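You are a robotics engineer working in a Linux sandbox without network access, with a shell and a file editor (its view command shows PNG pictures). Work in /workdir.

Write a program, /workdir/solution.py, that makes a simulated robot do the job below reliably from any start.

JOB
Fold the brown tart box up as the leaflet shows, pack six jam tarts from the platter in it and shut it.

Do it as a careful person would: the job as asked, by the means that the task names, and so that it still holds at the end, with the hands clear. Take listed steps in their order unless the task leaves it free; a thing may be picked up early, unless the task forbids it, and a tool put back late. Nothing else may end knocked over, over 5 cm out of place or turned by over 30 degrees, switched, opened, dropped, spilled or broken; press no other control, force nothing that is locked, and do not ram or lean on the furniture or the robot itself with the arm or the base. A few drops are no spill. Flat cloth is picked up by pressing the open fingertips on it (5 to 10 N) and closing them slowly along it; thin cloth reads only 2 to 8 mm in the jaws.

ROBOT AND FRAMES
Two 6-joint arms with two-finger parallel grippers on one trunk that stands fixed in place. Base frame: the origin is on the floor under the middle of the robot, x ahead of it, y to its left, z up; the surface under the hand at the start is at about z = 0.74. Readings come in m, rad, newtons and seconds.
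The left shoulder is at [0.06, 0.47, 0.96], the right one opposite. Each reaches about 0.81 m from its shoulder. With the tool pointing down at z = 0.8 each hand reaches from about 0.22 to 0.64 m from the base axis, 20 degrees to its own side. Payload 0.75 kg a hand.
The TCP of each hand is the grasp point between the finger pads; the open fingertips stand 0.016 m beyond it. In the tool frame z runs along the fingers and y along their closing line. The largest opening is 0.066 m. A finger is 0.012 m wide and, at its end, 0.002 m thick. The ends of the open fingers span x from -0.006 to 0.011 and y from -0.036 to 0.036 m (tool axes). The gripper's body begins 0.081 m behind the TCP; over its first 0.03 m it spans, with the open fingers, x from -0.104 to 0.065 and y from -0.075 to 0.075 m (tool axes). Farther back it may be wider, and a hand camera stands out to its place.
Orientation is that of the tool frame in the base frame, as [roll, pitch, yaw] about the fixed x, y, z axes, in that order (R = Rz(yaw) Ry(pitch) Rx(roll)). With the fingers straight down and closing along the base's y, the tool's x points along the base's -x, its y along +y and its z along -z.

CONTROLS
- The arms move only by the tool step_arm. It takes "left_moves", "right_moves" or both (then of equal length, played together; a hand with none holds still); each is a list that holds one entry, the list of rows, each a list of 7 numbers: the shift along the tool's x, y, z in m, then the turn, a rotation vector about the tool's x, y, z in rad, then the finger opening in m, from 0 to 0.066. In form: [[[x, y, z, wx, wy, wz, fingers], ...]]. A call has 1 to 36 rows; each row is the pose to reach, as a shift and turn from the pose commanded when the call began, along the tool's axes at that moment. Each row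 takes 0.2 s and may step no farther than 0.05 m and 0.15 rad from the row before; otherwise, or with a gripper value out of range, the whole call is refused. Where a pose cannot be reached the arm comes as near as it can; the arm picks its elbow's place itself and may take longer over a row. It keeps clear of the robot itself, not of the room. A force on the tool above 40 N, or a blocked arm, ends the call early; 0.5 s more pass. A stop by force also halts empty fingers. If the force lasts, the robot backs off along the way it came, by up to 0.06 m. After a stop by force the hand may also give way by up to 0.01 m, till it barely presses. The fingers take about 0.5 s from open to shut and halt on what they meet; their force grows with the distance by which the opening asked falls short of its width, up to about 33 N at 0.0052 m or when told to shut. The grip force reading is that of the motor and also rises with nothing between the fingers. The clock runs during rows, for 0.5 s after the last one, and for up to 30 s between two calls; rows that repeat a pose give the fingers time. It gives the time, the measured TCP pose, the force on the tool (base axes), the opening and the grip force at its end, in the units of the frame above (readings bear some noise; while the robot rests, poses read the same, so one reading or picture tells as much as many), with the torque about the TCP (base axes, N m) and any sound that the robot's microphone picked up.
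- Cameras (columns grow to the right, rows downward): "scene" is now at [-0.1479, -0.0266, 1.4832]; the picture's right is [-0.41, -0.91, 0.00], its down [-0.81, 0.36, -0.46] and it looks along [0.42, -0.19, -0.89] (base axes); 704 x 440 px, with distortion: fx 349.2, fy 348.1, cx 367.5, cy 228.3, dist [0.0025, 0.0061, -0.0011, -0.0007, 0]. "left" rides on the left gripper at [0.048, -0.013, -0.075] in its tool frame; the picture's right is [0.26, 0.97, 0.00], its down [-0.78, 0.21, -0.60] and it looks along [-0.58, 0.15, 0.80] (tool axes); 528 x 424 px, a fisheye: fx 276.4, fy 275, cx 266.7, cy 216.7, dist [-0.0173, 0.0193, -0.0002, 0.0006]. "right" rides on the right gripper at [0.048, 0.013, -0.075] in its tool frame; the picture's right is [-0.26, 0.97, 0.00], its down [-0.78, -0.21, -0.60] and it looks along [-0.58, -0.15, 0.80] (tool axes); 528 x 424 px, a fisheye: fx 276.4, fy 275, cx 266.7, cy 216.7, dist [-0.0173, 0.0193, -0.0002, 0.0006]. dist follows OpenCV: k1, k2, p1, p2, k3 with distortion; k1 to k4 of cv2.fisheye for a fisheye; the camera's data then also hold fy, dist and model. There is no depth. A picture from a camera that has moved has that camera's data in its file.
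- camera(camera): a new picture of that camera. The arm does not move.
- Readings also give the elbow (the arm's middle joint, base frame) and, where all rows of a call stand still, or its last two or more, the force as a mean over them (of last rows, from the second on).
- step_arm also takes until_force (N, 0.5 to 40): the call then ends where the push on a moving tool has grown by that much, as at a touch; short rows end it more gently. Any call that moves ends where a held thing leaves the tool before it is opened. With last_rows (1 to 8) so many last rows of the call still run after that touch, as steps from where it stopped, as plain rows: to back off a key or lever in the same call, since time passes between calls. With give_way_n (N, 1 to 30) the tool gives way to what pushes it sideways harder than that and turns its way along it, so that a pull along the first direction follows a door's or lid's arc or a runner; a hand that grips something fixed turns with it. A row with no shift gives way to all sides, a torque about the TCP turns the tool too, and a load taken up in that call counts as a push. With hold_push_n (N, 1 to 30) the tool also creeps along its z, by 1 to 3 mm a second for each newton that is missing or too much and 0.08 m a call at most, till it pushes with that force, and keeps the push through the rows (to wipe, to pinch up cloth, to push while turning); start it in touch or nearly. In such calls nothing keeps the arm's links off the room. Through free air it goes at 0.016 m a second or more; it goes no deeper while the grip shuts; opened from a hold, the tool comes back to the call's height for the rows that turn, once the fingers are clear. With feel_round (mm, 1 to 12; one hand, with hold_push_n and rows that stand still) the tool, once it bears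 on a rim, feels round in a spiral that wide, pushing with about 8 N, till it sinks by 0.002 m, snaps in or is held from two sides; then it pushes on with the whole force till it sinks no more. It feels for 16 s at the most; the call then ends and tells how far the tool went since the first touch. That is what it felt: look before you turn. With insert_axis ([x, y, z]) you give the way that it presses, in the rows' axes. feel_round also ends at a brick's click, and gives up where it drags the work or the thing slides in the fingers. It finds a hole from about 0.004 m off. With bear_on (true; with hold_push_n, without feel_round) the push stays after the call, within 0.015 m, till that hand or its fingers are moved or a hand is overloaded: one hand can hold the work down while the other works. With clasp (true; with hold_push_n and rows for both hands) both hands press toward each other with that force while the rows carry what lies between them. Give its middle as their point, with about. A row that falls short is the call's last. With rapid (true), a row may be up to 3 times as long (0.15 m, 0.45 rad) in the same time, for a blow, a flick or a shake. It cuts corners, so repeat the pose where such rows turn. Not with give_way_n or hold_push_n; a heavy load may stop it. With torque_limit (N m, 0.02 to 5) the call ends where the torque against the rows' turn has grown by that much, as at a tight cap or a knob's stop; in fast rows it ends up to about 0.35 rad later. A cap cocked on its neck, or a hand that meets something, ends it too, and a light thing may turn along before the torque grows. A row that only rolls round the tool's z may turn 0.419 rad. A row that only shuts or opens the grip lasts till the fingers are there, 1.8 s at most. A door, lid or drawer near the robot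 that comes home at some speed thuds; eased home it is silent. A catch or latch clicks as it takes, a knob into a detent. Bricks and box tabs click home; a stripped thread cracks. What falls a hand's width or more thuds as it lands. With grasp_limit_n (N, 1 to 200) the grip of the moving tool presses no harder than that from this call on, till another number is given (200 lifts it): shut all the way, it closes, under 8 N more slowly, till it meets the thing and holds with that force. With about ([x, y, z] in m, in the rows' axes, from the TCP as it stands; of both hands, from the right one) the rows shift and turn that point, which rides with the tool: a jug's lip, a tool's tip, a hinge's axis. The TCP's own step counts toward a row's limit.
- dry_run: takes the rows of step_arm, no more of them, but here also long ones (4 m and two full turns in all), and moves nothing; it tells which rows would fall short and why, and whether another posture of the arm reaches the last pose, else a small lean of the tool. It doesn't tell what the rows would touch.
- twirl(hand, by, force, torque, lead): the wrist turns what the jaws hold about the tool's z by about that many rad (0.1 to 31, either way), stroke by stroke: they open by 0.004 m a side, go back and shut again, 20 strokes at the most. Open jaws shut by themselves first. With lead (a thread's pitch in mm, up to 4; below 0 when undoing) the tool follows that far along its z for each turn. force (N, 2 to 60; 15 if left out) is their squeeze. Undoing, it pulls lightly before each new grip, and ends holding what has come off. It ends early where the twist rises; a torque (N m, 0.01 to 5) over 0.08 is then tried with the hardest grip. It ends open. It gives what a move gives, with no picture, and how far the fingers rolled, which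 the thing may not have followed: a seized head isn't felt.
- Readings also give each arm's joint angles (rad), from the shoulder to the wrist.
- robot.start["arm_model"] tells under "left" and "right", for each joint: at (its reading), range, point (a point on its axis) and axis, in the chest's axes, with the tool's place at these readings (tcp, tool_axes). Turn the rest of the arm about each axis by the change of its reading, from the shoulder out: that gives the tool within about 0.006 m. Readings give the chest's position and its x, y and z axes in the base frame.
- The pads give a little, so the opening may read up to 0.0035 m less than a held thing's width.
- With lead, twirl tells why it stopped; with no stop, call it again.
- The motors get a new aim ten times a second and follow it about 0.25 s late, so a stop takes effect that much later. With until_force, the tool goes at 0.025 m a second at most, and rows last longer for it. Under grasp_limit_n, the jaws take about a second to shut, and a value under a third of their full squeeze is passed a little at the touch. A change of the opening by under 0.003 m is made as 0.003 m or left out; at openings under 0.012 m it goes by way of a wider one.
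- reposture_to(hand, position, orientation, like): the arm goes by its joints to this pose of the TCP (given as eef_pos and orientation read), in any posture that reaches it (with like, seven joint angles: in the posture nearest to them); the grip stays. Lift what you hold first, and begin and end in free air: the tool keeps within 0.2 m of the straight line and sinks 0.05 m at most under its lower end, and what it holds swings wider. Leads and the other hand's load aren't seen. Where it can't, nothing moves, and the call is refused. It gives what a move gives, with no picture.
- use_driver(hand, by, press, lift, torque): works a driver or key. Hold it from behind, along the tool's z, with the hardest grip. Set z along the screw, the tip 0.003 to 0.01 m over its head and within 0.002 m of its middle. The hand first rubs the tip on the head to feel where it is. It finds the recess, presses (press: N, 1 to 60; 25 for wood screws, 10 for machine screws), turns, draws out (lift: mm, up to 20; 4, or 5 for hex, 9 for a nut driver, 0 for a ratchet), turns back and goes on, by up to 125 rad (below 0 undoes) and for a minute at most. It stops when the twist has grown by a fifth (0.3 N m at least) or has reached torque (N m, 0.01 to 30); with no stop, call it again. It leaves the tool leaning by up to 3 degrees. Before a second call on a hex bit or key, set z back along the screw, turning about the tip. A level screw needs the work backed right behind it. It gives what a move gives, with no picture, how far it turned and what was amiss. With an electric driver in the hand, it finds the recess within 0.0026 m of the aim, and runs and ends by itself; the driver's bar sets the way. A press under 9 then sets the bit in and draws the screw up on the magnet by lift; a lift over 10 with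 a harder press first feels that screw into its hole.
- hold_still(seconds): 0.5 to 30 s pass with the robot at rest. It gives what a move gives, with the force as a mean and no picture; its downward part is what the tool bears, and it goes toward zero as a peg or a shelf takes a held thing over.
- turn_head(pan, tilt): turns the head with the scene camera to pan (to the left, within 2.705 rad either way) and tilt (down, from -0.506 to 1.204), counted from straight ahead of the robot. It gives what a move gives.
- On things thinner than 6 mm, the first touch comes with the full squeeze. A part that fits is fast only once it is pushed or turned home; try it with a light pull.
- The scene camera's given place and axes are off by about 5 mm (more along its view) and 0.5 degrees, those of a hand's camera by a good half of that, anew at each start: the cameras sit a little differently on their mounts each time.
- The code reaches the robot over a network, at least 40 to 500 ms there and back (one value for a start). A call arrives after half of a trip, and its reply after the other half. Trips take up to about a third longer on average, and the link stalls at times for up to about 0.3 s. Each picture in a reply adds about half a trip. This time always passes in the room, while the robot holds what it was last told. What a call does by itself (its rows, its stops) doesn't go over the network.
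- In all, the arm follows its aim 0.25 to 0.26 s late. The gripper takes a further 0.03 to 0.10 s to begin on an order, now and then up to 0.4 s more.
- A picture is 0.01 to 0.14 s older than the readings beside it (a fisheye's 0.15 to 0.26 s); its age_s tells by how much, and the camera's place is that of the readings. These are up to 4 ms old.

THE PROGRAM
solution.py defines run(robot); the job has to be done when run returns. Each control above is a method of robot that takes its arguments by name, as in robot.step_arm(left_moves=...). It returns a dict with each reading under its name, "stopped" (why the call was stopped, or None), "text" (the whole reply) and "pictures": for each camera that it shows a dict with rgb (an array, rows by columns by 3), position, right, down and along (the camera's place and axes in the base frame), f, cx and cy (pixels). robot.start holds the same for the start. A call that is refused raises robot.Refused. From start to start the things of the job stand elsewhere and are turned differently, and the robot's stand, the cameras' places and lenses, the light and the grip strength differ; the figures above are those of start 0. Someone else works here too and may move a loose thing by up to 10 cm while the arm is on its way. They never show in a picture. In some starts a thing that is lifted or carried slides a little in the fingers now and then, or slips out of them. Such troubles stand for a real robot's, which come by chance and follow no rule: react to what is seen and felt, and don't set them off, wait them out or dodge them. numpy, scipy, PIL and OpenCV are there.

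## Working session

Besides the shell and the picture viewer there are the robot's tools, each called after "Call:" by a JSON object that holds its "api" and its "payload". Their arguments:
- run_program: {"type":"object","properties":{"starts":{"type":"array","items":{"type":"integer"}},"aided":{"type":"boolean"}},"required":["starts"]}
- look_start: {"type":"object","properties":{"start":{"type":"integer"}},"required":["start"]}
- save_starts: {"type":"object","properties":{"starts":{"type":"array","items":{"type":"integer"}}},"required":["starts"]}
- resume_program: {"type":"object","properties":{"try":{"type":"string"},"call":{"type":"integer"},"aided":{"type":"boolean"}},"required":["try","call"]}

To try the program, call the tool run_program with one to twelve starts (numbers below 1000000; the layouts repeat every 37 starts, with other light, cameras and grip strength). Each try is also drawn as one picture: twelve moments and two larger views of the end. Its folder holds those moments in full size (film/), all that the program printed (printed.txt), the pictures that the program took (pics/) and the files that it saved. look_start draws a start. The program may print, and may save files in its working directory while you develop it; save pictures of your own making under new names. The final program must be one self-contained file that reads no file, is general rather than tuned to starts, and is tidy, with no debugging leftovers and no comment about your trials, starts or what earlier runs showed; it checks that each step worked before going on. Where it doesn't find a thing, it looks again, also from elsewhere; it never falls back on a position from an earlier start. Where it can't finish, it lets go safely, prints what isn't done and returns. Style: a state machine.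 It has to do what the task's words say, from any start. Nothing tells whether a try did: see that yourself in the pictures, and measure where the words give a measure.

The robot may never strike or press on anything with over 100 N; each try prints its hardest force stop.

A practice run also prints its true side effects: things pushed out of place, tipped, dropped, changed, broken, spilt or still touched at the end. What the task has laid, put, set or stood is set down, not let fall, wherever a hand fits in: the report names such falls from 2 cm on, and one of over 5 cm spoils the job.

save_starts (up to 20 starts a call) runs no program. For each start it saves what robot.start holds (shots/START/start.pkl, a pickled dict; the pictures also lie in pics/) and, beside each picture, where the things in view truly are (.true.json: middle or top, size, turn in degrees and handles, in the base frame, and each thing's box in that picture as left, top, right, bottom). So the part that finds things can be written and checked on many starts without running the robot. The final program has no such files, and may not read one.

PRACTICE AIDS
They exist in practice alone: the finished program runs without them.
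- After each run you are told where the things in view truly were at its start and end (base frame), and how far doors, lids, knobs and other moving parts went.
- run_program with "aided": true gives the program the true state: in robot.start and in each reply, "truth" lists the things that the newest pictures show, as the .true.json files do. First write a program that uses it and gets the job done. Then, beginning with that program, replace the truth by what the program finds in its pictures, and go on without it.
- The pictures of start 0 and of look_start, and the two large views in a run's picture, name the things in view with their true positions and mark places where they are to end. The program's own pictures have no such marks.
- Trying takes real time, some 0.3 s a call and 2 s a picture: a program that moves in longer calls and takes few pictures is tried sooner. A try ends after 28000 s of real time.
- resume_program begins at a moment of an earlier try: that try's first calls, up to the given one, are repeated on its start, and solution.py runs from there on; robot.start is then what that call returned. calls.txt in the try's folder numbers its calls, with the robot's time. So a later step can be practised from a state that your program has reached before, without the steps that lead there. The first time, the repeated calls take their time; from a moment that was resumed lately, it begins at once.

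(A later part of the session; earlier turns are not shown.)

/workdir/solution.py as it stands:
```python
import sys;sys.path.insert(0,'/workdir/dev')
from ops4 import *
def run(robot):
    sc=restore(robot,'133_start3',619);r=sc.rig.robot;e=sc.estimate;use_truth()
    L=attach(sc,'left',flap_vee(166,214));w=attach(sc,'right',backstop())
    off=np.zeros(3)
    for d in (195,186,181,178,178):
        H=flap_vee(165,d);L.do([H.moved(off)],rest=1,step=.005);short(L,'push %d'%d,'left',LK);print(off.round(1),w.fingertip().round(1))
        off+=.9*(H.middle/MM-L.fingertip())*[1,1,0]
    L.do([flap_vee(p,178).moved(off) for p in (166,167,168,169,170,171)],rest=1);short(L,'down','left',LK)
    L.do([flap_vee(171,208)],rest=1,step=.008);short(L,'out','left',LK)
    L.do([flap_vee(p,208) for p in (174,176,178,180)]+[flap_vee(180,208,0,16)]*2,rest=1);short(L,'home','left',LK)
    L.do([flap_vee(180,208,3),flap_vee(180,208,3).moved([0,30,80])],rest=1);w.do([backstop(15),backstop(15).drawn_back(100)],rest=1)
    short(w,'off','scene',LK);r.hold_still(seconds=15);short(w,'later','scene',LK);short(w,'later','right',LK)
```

```bash
cd /workdir; cat dev/p4_motion.py dev/p5_room.py dev/p6_work.py dev/p7_scene.py
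```

```text
# ---------------------------------------------------------------- moving the arms

OPEN = 0.066
TIP = 0.016                                 # the fingertips beyond the TCP
SAG = np.array([0, 0.145, 0.13, 0.65, 0.5, 0]) * DEG            # per N m of weight
GIVE = np.array([0.6, 0.145, 0.13, 0.65, 0.5, 2.5]) * DEG       # per N m of load
PLAY = np.array([0.3, 0.22, 0.28, 0.13, 0.12, 0.28]) * DEG      # half the dead band of friction
PLAY_BY_LOAD = np.array([0, 0.065, 0.05, 0, 0, 0]) * DEG
MOST_ROWS = 36


class Trouble(Exception):
    """A step didn't work."""


def follow(hand, q, poses):
    """The joints for poses in a row, from a posture on; None where one is out of reach."""
    result = []
    for position, axes in poses:
        q = inverse(hand, position, axes, q)
        if joint_margin(q) < 0:
            return None
        result.append(q)
    return result


def line(start, end, step=0.03, turn=0.1):
    """Poses along a straight line between two poses, without the first."""
    (p0, r0), (p1, r1) = start, end
    spin = rotvec(r0.T @ r1)
    count = max(1, int(np.ceil(max(np.linalg.norm(p1 - p0) / step, np.linalg.norm(spin) / turn) - 1e-6)))
    return [(p0 + (p1 - p0) * k / count, r0 @ rot(spin * k / count)) for k in range(1, count + 1)]


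def swing(hand, start, end):
    """Joints along a straight line between two postures, without the first."""
    poses = [forward(hand, start + (end - start) * t) for t in np.linspace(0, 1, 13)]
    pace = max(max(np.linalg.norm(b[0] - a[0]) / 0.042, np.linalg.norm(rotvec(a[1].T @ b[1])) / 0.13)
               for a, b in zip(poses, poses[1:]))
    count = max(1, int(np.ceil(max(12 * pace, abs(end - start).max() / 0.2))))
    return [start + (end - start) * k / count for k in range(1, count + 1)]


class Arm:
    """What is known of one arm: readings, the pose it aims at, and the command that gets it there."""

    def __init__(self, hand, estimate, reply):
        self.hand, self.estimate = hand, estimate
        self.read(reply)
        self.grip = OPEN
        self.slack = np.zeros(6)        # where the joints stand in their dead bands
        self.bias = np.zeros(6)         # what the model of sag and friction misses here
        self.aim = self.joints.copy()
        self.command = self.joints - SAG * gravity_torque(hand, self.joints)

    def read(self, reply):
        hand = self.hand
        self.tool_reading = (np.array(reply[hand + "_eef_pos"]),
                             Rotation.from_euler("xyz", reply[hand + "_orientation"]).as_matrix())
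        rough = np.delete(reply[hand + "_joint angles"], 2)
        fine = inverse(hand, *self.tool_reading, rough)
        self.joints = fine if abs(fine - rough).max() < 0.005 else rough
        self.force = np.array(reply.get(hand + "_mean force", reply[hand + "_ft_force"]))
        self.torque = np.array(reply[hand + "_torque"])
        self.width = reply[hand + "_grip_width"]
        self.squeeze = reply[hand + "_gripper_force"]

    @property
    def true_joints(self):
        return self.estimate.true_joints(self.hand, self.joints)

    @property
    def pose(self):
        """Where the TCP truly is."""
        return forward(self.hand, self.true_joints)

    @property
    def aimed_joints(self):
        return self.estimate.true_joints(self.hand, self.aim)

    @property
    def aimed_pose(self):
        return forward(self.hand, self.aimed_joints)

    def restart(self):
        """After a stop the robot takes the place it has got to as its command."""
        self.aim, self.slack = self.joints.copy(), np.zeros(6)
        self.command = self.joints - SAG * gravity_torque(self.hand, self.joints) + self.bias

    def commands(self, path):
        """Commands, with sag and friction made up for, for a list of (true joints, opening, push)."""
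        result, last = [], self.command
        for q, grip, push in path:
            aim = self.estimate.reading_for(self.hand, q)
            load = gravity_torque(self.hand, aim)
            band = PLAY + PLAY_BY_LOAD * abs(load)
            if np.isscalar(push) and push:
                self.slack *= 0.7
            else:
                self.slack = np.clip(self.slack + 8 * (aim - self.aim), -band, band)
            self.bias *= np.exp(-abs(aim - self.aim).max() / 0.8)
            self.aim, self.grip = aim, self.grip if grip is None else float(np.clip(grip, 0, OPEN))
            tcp, tool, points, joint_axes = chain(self.hand, q)
            effort = cross(joint_axes, tcp + TIP * tool[:, 2] - points) @ (-push * EZ if np.isscalar(push) else push)
            command = aim - SAG * load + GIVE * effort + self.slack + self.bias
            (p0, r0), (p1, r1) = forward(self.hand, last), forward(self.hand, command)
            count = int(max(np.linalg.norm(p1 - p0) / 0.046, np.linalg.norm(rotvec(r0.T @ r1)) / 0.14)) + 1
            result += [(last + (command - last) * k / count, self.grip) for k in range(1, count + 1)]
            last = command
        return result

    def correct(self):
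        """Learns from how far the joints are off their aims; only for an arm that touches nothing."""
        error = self.aim - self.joints
        band = PLAY + PLAY_BY_LOAD * abs(gravity_torque(self.hand, self.aim))
        off = abs(error) > np.array([0.05, 0.05, 0.07, 0.15, 0.12, 0.25]) * DEG
        onward = self.slack * np.sign(error) > 0.8 * band
        self.bias = np.clip(self.bias + off * error * np.where(onward, 1.0, 0.5), -1.5 * DEG, 1.5 * DEG)
        self.slack = np.where(off, np.sign(error) * band, self.slack)

    def rows(self, commands):
        position, axes = forward(self.hand, self.command)
        result = []
        for q, grip in commands:
            p, r = forward(self.hand, q)
            result.append([*map(float, axes.T @ (p - position)), *map(float, rotvec(axes.T @ r)), grip])
        self.command = commands[-1][0]
        return [result]


class Rig:
    """The robot: both arms, the cameras and the estimate that they feed."""

    def __init__(self, robot):
        self.robot = robot
        self.estimate = Estimate()
        self.arms = {hand: Arm(hand, self.estimate, robot.start) for hand in HANDS}
        self.heard = ""

    def take(self, reply):
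        for arm in self.arms.values():
            arm.read(reply)
        self.reply = reply
        self.heard += reply["text"]
        return reply

    def play(self, paths, rest=0, **options):
        """Plays paths of one or both hands together.  Returns why the robot stopped, if it did."""
        paths = {hand: self.arms[hand].commands(path + path[-1:] * rest) for hand, path in paths.items()}
        length = max(len(path) for path in paths.values())
        paths = {hand: path + path[-1:] * (length - len(path)) for hand, path in paths.items()}
        first = 0
        while first < length:
            count = self.rows_that_fit(paths, first, length)
            moves = {hand + "_moves": self.arms[hand].rows(path[first:first + count])
                     for hand, path in paths.items()}
            reply = self.take(self.robot.step_arm(**moves, **options))
            if reply["stopped"] or "out of reach" in reply["text"]:
                for hand in HANDS if reply["stopped"] else paths:
                    self.arms[hand].restart()
                return reply["stopped"] or "out of reach"
            first += count
        return None

    @staticmethod
    def rows_that_fit(paths, first, length):
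        count = min(MOST_ROWS, length - first)
        for hand, path in paths.items():
            start = forward(hand, path[first][0])[1]
            for k in range(count):
                if np.linalg.norm(rotvec(start.T @ forward(hand, path[first + k][0])[1])) > 2.5:
                    count = k
                    break
        return count

    def settle(self, hand, within=0.8 * MM, tries=4):
        """Brings a free hand to its aim."""
        arm = self.arms[hand]
        for _ in range(tries):
            if np.linalg.norm(arm.pose[0] - arm.aimed_pose[0]) < within:
                return
            arm.correct()
            if self.play({hand: [(arm.aimed_joints, None, 0)]}, rest=1):
                return

    def reposture(self, hand, q):
        """Goes to a posture by the joints, which also makes the command known exactly."""
        arm = self.arms[hand]
        arm.bias[:] = 0
        command = arm.commands([(q, None, 0)])[-1][0]
        position, axes = forward(hand, command)
        self.take(self.robot.reposture_to(
            hand=hand, position=position.tolist(), like=np.insert(command, 2, 0).tolist(),
            orientation=Rotation.from_matrix(axes).as_euler("xyz").tolist()))
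        arm.command = command

    def picture(self, camera):
        data = self.robot.camera(camera=camera)["pictures"][camera]
        if camera == "scene":
            picture = Picture(camera, data)
        else:
            arm = self.arms[camera]
            picture = Picture(camera, data, arm.joints, arm.tool_reading)
        self.estimate.place_camera(picture)
        return picture

# ---------------------------------------------------------------- keeping clear

def lattice(low, high, spacing=25):
    """Points (m) over the faces of a block that is given in mm."""
    ticks = [np.linspace(a, b, int(abs(b - a) / spacing) + 2) for a, b in zip(low, high)]
    points = np.array(list(itertools.product(*ticks)))
    return points[((points == low) | (points == high)).any(1)] * MM


HAND_BODY = np.vstack([lattice((-21, -76, -99), (28, 76, -76)), lattice((-40, -28, -135), (10, 28, -99), 40),
                       lattice((-115, -22, -135), (-62, 22, -95)), lattice((42, -23, -92), (63, 23, -71), 50),
                       lattice((-25, -30, -215), (25, 30, -160), 60)])
FINGER = np.array([(x0 + (x1 - x0) * t, y0 + (y1 - y0) * t, 16.2 - 68.2 * t) for t in np.linspace(0, 1, 5)
                   for x0, x1 in ((-1, -29), (9.3, 26)) for y0, y1 in ((0, 4), (3, 26))]) * MM
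TIP_CENTRE = np.array([4.15, 0, 16.2]) * MM
LINK_RADIUS = 0.035


def hand_points(position, axes, width):
    finger = FINGER + [0, width / 2, 0]
    return position + np.vstack([finger, finger * [1, -1, 1], HAND_BODY]) @ axes.T


def arm_points(hand, q, width):
    """Points over the hand and along the links, and how thick the arm is at each."""
    position, axes, joints, _ = chain(hand, q)
    links = np.vstack([np.linspace(joints[1], joints[2], 5)[2:], np.linspace(joints[2], joints[3], 8)])
    points = np.vstack([hand_points(position, axes, width), links])
    return points, LINK_RADIUS * (np.arange(len(points)) >= len(points) - len(links))


class Block:
    """An obstacle."""

    def __init__(self, centre, axes, half):
        self.centre, self.axes, self.half = np.asarray(centre, float), axes, np.asarray(half, float)

    def distance(self, points):
        beyond = abs((points - self.centre) @ self.axes) - self.half
        return np.linalg.norm(np.maximum(beyond, 0), axis=-1) + np.minimum(beyond.max(-1), 0)


TABLE = Block((0, 0, TABLE_Z - 0.5), np.eye(3), (2, 2, 0.5))
SHOULDER_PLATE = Block((-0.115, 0, 0.832), np.eye(3), (0.3, 0.65, 0.013))


def box_blocks(poses):
    blocks = []
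    for name, (r, t) in poses.items():
        low, high = PANELS[name].outline.min(0), PANELS[name].outline.max(0)
        blocks.append(Block(t + r @ [*(low + high) / 2, 0], r, [*(high - low) / 2, HALF_CARD]))
    return blocks


def clearance(hand, postures, width, blocks, other=None):
    """For each posture, how near the arm comes to the blocks and to the points of the other arm."""
    arms = [arm_points(hand, q, width) for q in postures]
    points, thick = np.array([a[0] for a in arms]), arms[0][1]
    gaps = np.min([block.distance(points) for block in blocks], axis=0)
    if other is not None:
        apart, nearest = cKDTree(other[0]).query(points)
        gaps = np.minimum(gaps, apart - other[1][nearest] - 0.012)
    return (gaps - thick).min(1)


def wrist_postures(q):
    """A posture and the one with the wrist flipped that has the same pose."""
    return [q, np.r_[q[:3], wrap(q[3] + np.pi), -q[4], wrap(q[5] + np.pi)]]


def find_route(hand, start, goal, width, blocks, other):
    """A free way between two postures: direct, or drawn back or raised at the ends, or by way of a rest pose."""
    def lead_outs(q):
        position, axes = forward(hand, q)
        ways = [[]]
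        for shift in (-0.05 * axes[:, 2], 0.07 * EZ, 0.07 * EZ - 0.05 * axes[:, 2], 0.16 * EZ,
                      0.14 * EZ - 0.08 * unit((position - shoulder(hand)) * [1, 1, 0])):
            way = follow(hand, q, line((position, axes), (position + shift, axes), 0.04))
            if way is not None and abs(np.diff([q] + way, axis=0)).max() < 0.5:
                ways.append(way)
        return ways

    ends = clearance(hand, [start, goal], width, blocks, other)
    high = [inverse(hand, np.array([x, SIDE[hand] * y, 1.06]), DOWN) for x, y in ((0.33, 0.4), (0.3, 0.2))]
    routes = []
    for out, back, via in itertools.product(lead_outs(start), lead_outs(goal), [None] + high):
        a, b = ([start] + out)[-1], ([goal] + back)[-1]
        stops = [a, b] if via is None else [a, np.r_[via[:3], (a[3] + b[3]) / 2, via[4], (a[5] + b[5]) / 2], b]
        length = len(out) + len(back) + 9 * abs(np.diff(stops, axis=0)).max(1).sum()
        routes.append((length, out, stops, ([goal] + back)[-2::-1] if back else []))
    for _, out, stops, back in sorted(routes, key=lambda route: route[0]):
        route = out + [q for a, b in zip(stops, stops[1:]) for q in swing(hand, a, b)] + back
        steps = np.arange(len(route))
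        needed = np.minimum(0.03, np.minimum(ends[0] + 0.004 * steps, ends[1] + 0.004 * steps[::-1]) - 0.002)
        if (clearance(hand, route, width, blocks, other) > needed).all():
            return route
    raise Trouble(f"the {hand} hand finds no free way")
# ---------------------------------------------------------------- working on the box
# A hold is a place of the hand in the box's frame: in mm, with z counted from the table.

PIN = 32            # the push that pins the card to the table; friction in the joints takes about 12 N of it
FIRM = 200          # the hardest grip


class Hold:
    def __init__(self, point, along, closing, width, finger=0, grip=None, push=0):
        """`point` is the end of the pad ahead (1) or behind (-1) along `closing`, or the middle (0)."""
        self.axes = tool_axes(along, closing)
        self.middle = (np.asarray(point, float) - finger * width / 2 * self.axes[:, 1]) * MM
        self.width = width * MM
        self.grip = self.width if grip is None else grip * MM
        self.push = push

    def pose(self, frame, turned):
        axes = frame[1] @ self.axes * [turned, turned, 1]
        return frame[0] + frame[1] @ self.middle - axes @ TIP_CENTRE, axes

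    def moved(self, shift):
        hold = copy.copy(self)
        hold.middle = self.middle + np.asarray(shift) * MM
        return hold

    def swung(self, pivot, turn):
        """The hold turned by a rotation vector about a point."""
        hold, pivot = copy.copy(self), np.asarray(pivot) * MM
        hold.axes, hold.middle = rot(turn) @ self.axes, pivot + rot(turn) @ (self.middle - pivot)
        return hold

    def pushing(self, push):
        hold = copy.copy(self)
        hold.push = push
        return hold

    def drawn_back(self, distance):
        return self.moved(-distance * self.axes[:, 2])


class Seam:
    """The upright plane across a crease that lies on the table: u runs outward from the crease."""

    def __init__(self, x, y, out):
        self.origin, self.out = np.array([x, y, 0.0]), np.asarray(out, float)

    def point(self, u, z):
        return self.origin + u * self.out + z * EZ

    def toward(self, angle):
        return np.cos(angle * DEG) * self.out + np.sin(angle * DEG) * EZ

    def hold(self, u, z, lean, width, finger=-1, **options):
        """The inner fingertip at (u, z), with the hand leaning inward."""
        return Hold(self.point(u, z), self.toward(lean - 90), self.toward(lean), width, finger, **options)

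    def on_flap(self, angle, radius, width, **options):
        """The fingers along the faces of the flap, with their ends at a radius from the crease."""
        return Hold(self.point(0, 1.5) + radius * self.toward(angle), -self.toward(angle),
                    self.toward(angle - 90), width, **options)


def steps(start, end, size):
    """Even steps from one value to another, without the first."""
    return np.linspace(start, end, int(np.ceil(abs(end - start) / size - 1e-9)) + 1)[1:] if end != start else [end]


def table_frame(xy, yaw):
    return np.array([*xy[:2], TABLE_Z]), rot_z(yaw)


def best_posture(hand, holds, frame, blocks, other=None, near=None, ways=(1, -1), least=0.008):
    """The way round and posture in which a hand gets through the holds best: (score, turned, joints)."""
    best = None
    for turned in ways:
        poses = [hold.pose(frame, turned) for hold in holds]
        if max(np.linalg.norm(p - WRIST_TO_TCP * r[:, 2] - shoulder(hand)) for p, r in poses) > 0.597:
            continue
        poses = poses[:1] + [pose for a, b in zip(poses, poses[1:]) for pose in line(a, b, 0.06, 0.18)]
        for q in wrist_postures(inverse(hand, *poses[0])):
            path = follow(hand, q, poses)
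            if path is None or (np.array(path)[:, 4] * np.sign(q[4])).min() < 0.22:
                continue
            slack = min(map(joint_margin, path))
            gap = clearance(hand, path, max(hold.width for hold in holds), blocks, other).min()
            if slack > 0.03 and gap > least:
                score = min(slack, 0.3) + 10 * min(gap, 0.035) - 0.1 * abs(np.array(path)[:, 3]).max()
                score -= 0 if near is None else 0.04 * abs(q - near).max()
                if best is None or score > best[0]:
                    best = (score, turned, q)
    return best


class Work:
    """One hand at one job on the box."""

    def __init__(self, scene, hand, holds, ways=(1, -1)):
        self.scene, self.rig, self.hand = scene, scene.rig, hand
        self.arm = self.rig.arms[hand]
        self.frame = scene.frame
        best = best_posture(hand, holds, self.frame, scene.obstacles, scene.other_arm(hand), self.arm.aimed_joints, ways)
        if best is None:
            raise Trouble(f"the {hand} hand can't work where the box stands")
        _, self.turned, self.posture = best

    @property
    def width(self):
        return self.arm.width / MM

    def fingertip(self, finger=0):
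        """Where the end of a pad truly is, in the box's frame."""
        position, axes = self.arm.pose
        tip = position + axes @ (TIP_CENTRE + finger * self.turned * self.arm.width / 2 * EY)
        return (tip - self.frame[0]) @ self.frame[1] / MM

    def approach(self, hold, look=True):
        """Travels to a hold in free air, and looks at the box from there."""
        goal = inverse(self.hand, *hold.pose(self.frame, self.turned), self.posture)
        self.scene.travel(self.hand, goal, hold.grip)
        if look:
            self.scene.check_box(self.hand)
            self.frame = self.scene.frame

    def path(self, holds, step=0.025):
        poses, extras, last = [], [], self.arm.aimed_pose
        for hold in holds:
            poses += line(last, hold.pose(self.frame, self.turned), step, 0.12)
            push = hold.push if np.isscalar(hold.push) else self.frame[1] @ hold.push
            extras += [(hold.grip, push)] * (len(poses) - len(extras))
            last = poses[-1]
        joints = follow(self.hand, self.arm.aimed_joints, poses)
        if joints is None:
            raise Trouble(f"the {self.hand} hand can't reach its work")
        return [(q, *extra) for q, extra in zip(joints, extras)]

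    def do(self, holds, squeeze=FIRM, rest=0, step=0.025):
        """Goes through the holds.  Returns False if it stopped because a held thing left the fingers."""
        stopped = self.rig.play({self.hand: self.path(holds, step)}, rest, grasp_limit_n=squeeze)
        if stopped and "left the tool" not in stopped:
            raise Trouble(f"the {self.hand} hand was stopped ({stopped})")
        return not stopped

    def arrive(self, hold):
        """Goes to a hold that touches nothing, exactly."""
        self.do([hold], rest=1)
        self.rig.settle(self.hand)
# ---------------------------------------------------------------- what stands on the table

class Scene:
    """The box, the things around it, and the ways between them."""

    def __init__(self, rig):
        self.rig, self.estimate = rig, rig.estimate
        self.things = {}

    @property
    def frame(self):
        return table_frame(self.estimate.origin, self.estimate.yaw)

    @property
    def obstacles(self):
        return [SHOULDER_PLATE, *self.things.values()]

    def other_arm(self, hand):
        arm = self.rig.arms[OTHER[hand]]
        return arm_points(arm.hand, arm.true_joints, arm.width)

    def travel(self, hand, goal, grip=None):
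        arm = self.rig.arms[hand]
        blocks = self.obstacles + [TABLE] + box_blocks(self.estimate.poses())
        route = find_route(hand, arm.aimed_joints, goal, max(arm.width, grip or 0), blocks, self.other_arm(hand))
        stopped = self.rig.play({hand: [(q, grip, 0) for q in route]}, rest=2, grasp_limit_n=FIRM)
        if stopped:
            raise Trouble(f"the {hand} hand was stopped on its way ({stopped})")

    def check_box(self, hand):
        self.estimate.loosen_box(0.004, 0.012)
        picture = self.rig.picture(hand)
        self.estimate.fit(picture)
        return picture
```

```bash
cd /workdir; cat dev/ex.py dev/dbg.py dev/dry.py dev/feas.py dev/lib.py
```

```text
from dbg import *
def cam_pose(hand,eye,target,up):
    s=-SIDE[hand];v=unit([-0.2,-0.15*s,0.9]);d=unit(target-eye)
    A=tool_axes(v,EY);B=tool_axes(d,up);R=B@A.T
    return eye-R@np.array([.048,.013*s,-.075]),R
HOME={h:inverse(h,np.array([.33,.45*SIDE[h],1.05]),DOWN) for h in HANDS}
def calibrate(sc,h,views):
    rig=sc.rig;e=rig.estimate;a=rig.arms[h]
    for eye,tg,tw in views:
        P,R=cam_pose(h,e.origin+e.axes@eye,e.origin+e.axes@tg,rot_z(tw)@EY)
        sc.travel(h,inverse(h,P,R));p=rig.picture(h);nf=e.fit_fingers(p,a.width);sh=e.fit(p)
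        print(nf,round(sh,2),len(p.matched),e.x[OFFSETS[h]]/DEG,e.x[MOUNT[h]][:3]/MM,e.origin/MM,round(e.yaw/DEG,2))
RV=(((0,-.1,.3),(0,-.08,0),0),((-.1,.08,.2),(0,.06,0),.6),((.08,-.0,.17),(0,.04,0),-.6),((-.05,-.25,.2),(0,-.2,0),1.3))
LV=(((0,.28,.24),(0,.08,0),0),((-.06,.22,.2),(0,.1,0),.7),((-.07,.27,.17),(0,.1,0),-.5))
def begin(robot):
    rig=Rig(Spy(robot));sc=Scene(rig);e=rig.estimate
    for h in HANDS: rig.reposture(h,HOME[h])
    p=rig.picture('scene');s,xy,yaw=find_flat_blank(p);e.put_box(xy,yaw,.012,.04);print(s,e.fit(p))
    t=rig.robot.truth['platter'];sc.things['platter']=Block([*t['centre'][:2],.755],rot_z(t['yaw']*DEG),(.085,.135,.02))
    return sc
def guess(sc,fold,deg,sp=10): sc.estimate.forget(ANGLE[fold],deg*DEG,sp*DEG)
def angles(sc): return {k:round(float(sc.estimate.angle(k)/DEG),1) for k in FOLDS if abs(sc.estimate.angle(k))>.005}
def note(w,tag,pic=False):
    a=w.arm;r=w.rig.robot
    if pic: r.camera(camera=w.hand if pic is True else pic)
    print(r.n,'%.0fs'%w.rig.reply['clock'],tag,'in',w.fingertip(-1).round(1),'w %.1f'%w.width,'sq',a.squeeze,'F',(w.frame[1].T@a.force).round(0),truth(r) if pic else '')
_cb=Scene.check_box
def _check(self,hand):
    p=_cb(self,hand);keep(self.rig,p,'loc');self.last=None
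    print('   look',self.rig.robot.n,'%.2f'%(p.matched.mean() if hasattr(p,'matched') else -1),self.estimate.origin[:2]/MM,round(self.estimate.yaw/DEG,1),angles(self),'|',truth(self.rig.robot));return p
Scene.check_box=_check
def attach(sc,hand,hold):
    R=Work.__new__(Work);R.scene,R.rig,R.hand,R.arm,R.frame=sc,sc.rig,hand,sc.rig.arms[hand],sc.frame
    R.turned=1 if (R.arm.pose[1][:,1]@R.frame[1]@hold.axes[:,1])>0 else -1
    R.posture=R.arm.aimed_joints
    return R
GAUGE=np.array([-.001,.007])
def record(sc,p,tag=''):
    r=sc.rig.robot
    pickle.dump(dict(camera=p.camera,data=p.data,joints=p.joints,tool=p.tool,x=sc.estimate.x.copy(),cov=sc.estimate.cov.copy(),truth=copy.deepcopy(r.truth),fresh=list(r.fresh),arms={h:(a.joints,a.width) for h,a in sc.rig.arms.items()}),open(f'rec_{r.n:03d}_{p.camera}.pkl','wb'))
def aid(sc):
    r=sc.rig.robot;e=sc.estimate
    if 'brown tart box' in r.fresh:
        b=r.truth['brown tart box'];e.put_box(np.array(b['centre'][:2])+GAUGE,wrap(b['yaw']-180,360)*DEG,.002,.01)
    for k in r.fresh:
        if k in TN: guess(sc,TN[k],r.truth[k]['now'],1)
def _aided(self,hand):
    for c in dict.fromkeys(('scene',hand)):
        p=self.rig.picture(c);aid(self);record(self,p)
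    print('   aided',self.rig.robot.n,truth(self.rig.robot));return p
def use_truth(): Scene.check_box=_aided
from lib import *
import time
class Spy:
    """Wraps the robot: counts calls, keeps truth."""
    def __init__(s,robot,n=0): s._r=robot;s.n=n;s.start=robot.start;s.Refused=robot.Refused;s.truth={};s.note(robot.start)
    def note(s,r):
        for t in r.get('truth') or []: s.truth[t['name'].replace('brown tart box ','')]=t
        s.fresh=[t['name'].replace('brown tart box ','') for t in r.get('truth') or []]
    def __getattr__(s,k):
        f=getattr(s._r,k)
        def g(**a):
            r=f(**a);s.n+=1;s.note(r)
            ex=[l for l in r['text'].split('\n') if any(w in l for w in('sound','click','thud','stopped','reach','heard'))]
            if ex: print('   !',s.n,k,ex)
            return r
        return g
TN={'left side':'far side','right side':'near side','left front ear':'far front ear','right front ear':'near front ear','left back ear':'far back ear','right back ear':'near back ear','front wall':'front','wall top':'top','inner wall':'inner','back wall':'back','lid':'lid','lid flap':'flap','left lid wing':'far wing','right lid wing':'near wing'}
def truth(spy):
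    s=' '.join(f"{TN[k]}={spy.truth[k]['now']:.1f}" for k in spy.fresh if k in TN and abs(spy.truth[k]['now'])>.25)
    if 'brown tart box' in spy.fresh: b=spy.truth['brown tart box'];s+=f" box={b['centre'][:2]} {wrap(b['yaw']-180,360)} tilt {b['tilt']}"
    return s
def save(sc,tag=''):
    rig=sc.rig;spy=rig.robot;rig.robot=None
    pickle.dump(sc,open(f'state_{spy.n}.pkl','wb'));rig.robot=spy
    print(f'== saved {tag} at call {spy.n}')
def restore(robot,run,n):
    sc=pickle.load(open(f'/workdir/runs/{run}/state_{n}.pkl','rb'));sc.rig.robot=Spy(robot,n);return sc
def keep(rig,pic,tag):
    cv2.imwrite(f'o{rig.robot.n:03d}_{tag}.png',overlay(pic)[...,::-1])
def why(hand,holds,frame,blocks,other=None):
    for turned in (1,-1):
        poses=[h.pose(frame,turned) for h in holds]
        reach=max(np.linalg.norm(p-WRIST_TO_TCP*r[:,2]-shoulder(hand)) for p,r in poses)
        poses=poses[:1]+[pose for a,b in zip(poses,poses[1:]) for pose in line(a,b,.06,.18)]
        for q in wrist_postures(inverse(hand,*poses[0])):
            P=[];qq=q
            for p in poses: qq=inverse(hand,*p,qq);P.append(qq)
            P=np.array(P);m=np.minimum(P-JOINT_MIN,JOINT_MAX-P).min(0)
            print(hand,turned,'reach %.3f'%reach,'q4 %.2f..%.2f'%(P[:,4].min(),P[:,4].max()),'margin',m,'gaps',np.array([clearance(hand,P,max(h.width for h in holds),[b]).min() for b in blocks])/MM,'' if other is None else 'other %.0f'%(clearance(hand,P,.06,[Block((0,0,-9),np.eye(3),(1,1,1))],other).min()/MM))
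def load(run,n): return pickle.load(open(f'/workdir/runs/{run}/state_{n}.pkl','rb'))
"""Runs an experiment's solution.py against a purely kinematic robot: catches reach and route failures."""
import sys,os,runpy,collections
sys.path.insert(0,'/workdir/dev');os.chdir('/tmp')
import dbg,ex
from dbg import *
class Mock:
    start={};Refused=Exception;sc=None;clock=0
    def reply(s):
        r={'stopped':None,'text':'','clock':s.clock,'pictures':{}}
        for h,a in s.sc.rig.arms.items():
            p,R=forward(h,a.aim)
            r.update({h+'_eef_pos':p,h+'_orientation':Rotation.from_matrix(R).as_euler('xyz'),h+'_joint angles':np.insert(a.aim,2,0),h+'_ft_force':[0,0,0],h+'_torque':[0,0,0],h+'_grip_width':max(a.grip,.002),h+'_gripper_force':0})
        return r
    def step_arm(s,**a): s.clock+=.7+.2*len((a.get('left_moves') or a.get('right_moves'))[0]);return s.reply()
    def __getattr__(s,k): return lambda **a: s.reply()
m=Mock();_restore=dbg.restore
def restore(robot,run,n):
    sc=_restore(robot,run,n);m.sc=sc
    sc.rig.robot.truth=collections.defaultdict(lambda: collections.defaultdict(lambda: 0));return sc
dbg.restore=ex.restore=restore
ex.use_truth=lambda: None
Scene.check_box=lambda s,h: None
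Rig.picture=lambda s,c: None
ex.record=lambda *a: None
runpy.run_path(sys.argv[1] if len(sys.argv)>1 else '/workdir/solution.py')['run'](m)
print('DRY OK, %.0f s'%m.clock)
from ops2 import *
class FakeE:
    def __init__(s,A): s.A=A
    def angle(s,k): return s.A.get(k,0)*DEG
class FakeS:
    def __init__(s,A): s.estimate=FakeE(A)
S=FakeS({'near side':73,'far side':75,'near front ear':66,'far front ear':66,'near back ear':89,'far back ear':89})
def pitch_holds(s,lean,most=62):
    shut=side_hold(S,s,76,lean,3);op=side_hold(S,s,76,lean,24)
    at=lambda a: shut.swung((0,FRONT_Y,1.5),-a*DEG*EX)
    return [op.drawn_back(70),op,at(most/2),at(most)]
def back_holds(s,lean,most=92):
    op=ear_hold(S,s,1,lean,24);shut=ear_hold(S,s,1,lean,3,side=80)
    at=lambda a: shut.swung((0,BACK_Y,1.5),a*DEG*EX)
    return [op.drawn_back(70),op,at(most/2),at(most)]
def show(name,hand,options,yaws=(-20,0,20),xs=np.arange(.33,.52,.03),ys=np.arange(-.34,-.07,.03),blocks=[SHOULDER_PLATE]):
    print(name)
    for x in xs[::-1]:
        row=''
        for yaw in yaws:
            for y in ys[::-1]:
                f=table_frame((x,y),yaw*DEG);c='.'
                for i,H in enumerate(options):
                    if best_posture(hand,H,f,blocks): c=str(i);break
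                row+=c
            row+='  '
        print('  %.2f'%x,row)
import glob,pickle,json,sys,os
for _f in sorted(glob.glob('/workdir/dev/p[0-9]*_*.py')): exec(compile(open(_f).read(),_f,'exec'))
np.set_printoptions(precision=2,suppress=True,linewidth=200)
def rpy(o): return Rotation.from_euler('xyz',o).as_matrix()
def overlay(pic,s=2):
    im=cv2.resize(pic.rgb,None,fx=s,fy=s,interpolation=cv2.INTER_CUBIC)
    if hasattr(pic,'edges'):
        for u,m in zip(pic.edges['pixels'],pic.matched): cv2.circle(im,tuple(int(round(a)) for a in (u+.5)*s-.5),1,(0,0,255) if m else (255,0,0),-1)
    return im
def grid(ims,cols,out='/tmp/m.png'):
    h=max(i.shape[0] for i in ims);w=max(i.shape[1] for i in ims);W=np.zeros((h*((len(ims)+cols-1)//cols),w*cols,3),np.uint8)
    for k,i in enumerate(ims): W[h*(k//cols):h*(k//cols)+i.shape[0],w*(k%cols):w*(k%cols)+i.shape[1]]=i
    cv2.imwrite(out,W[...,::-1])
```

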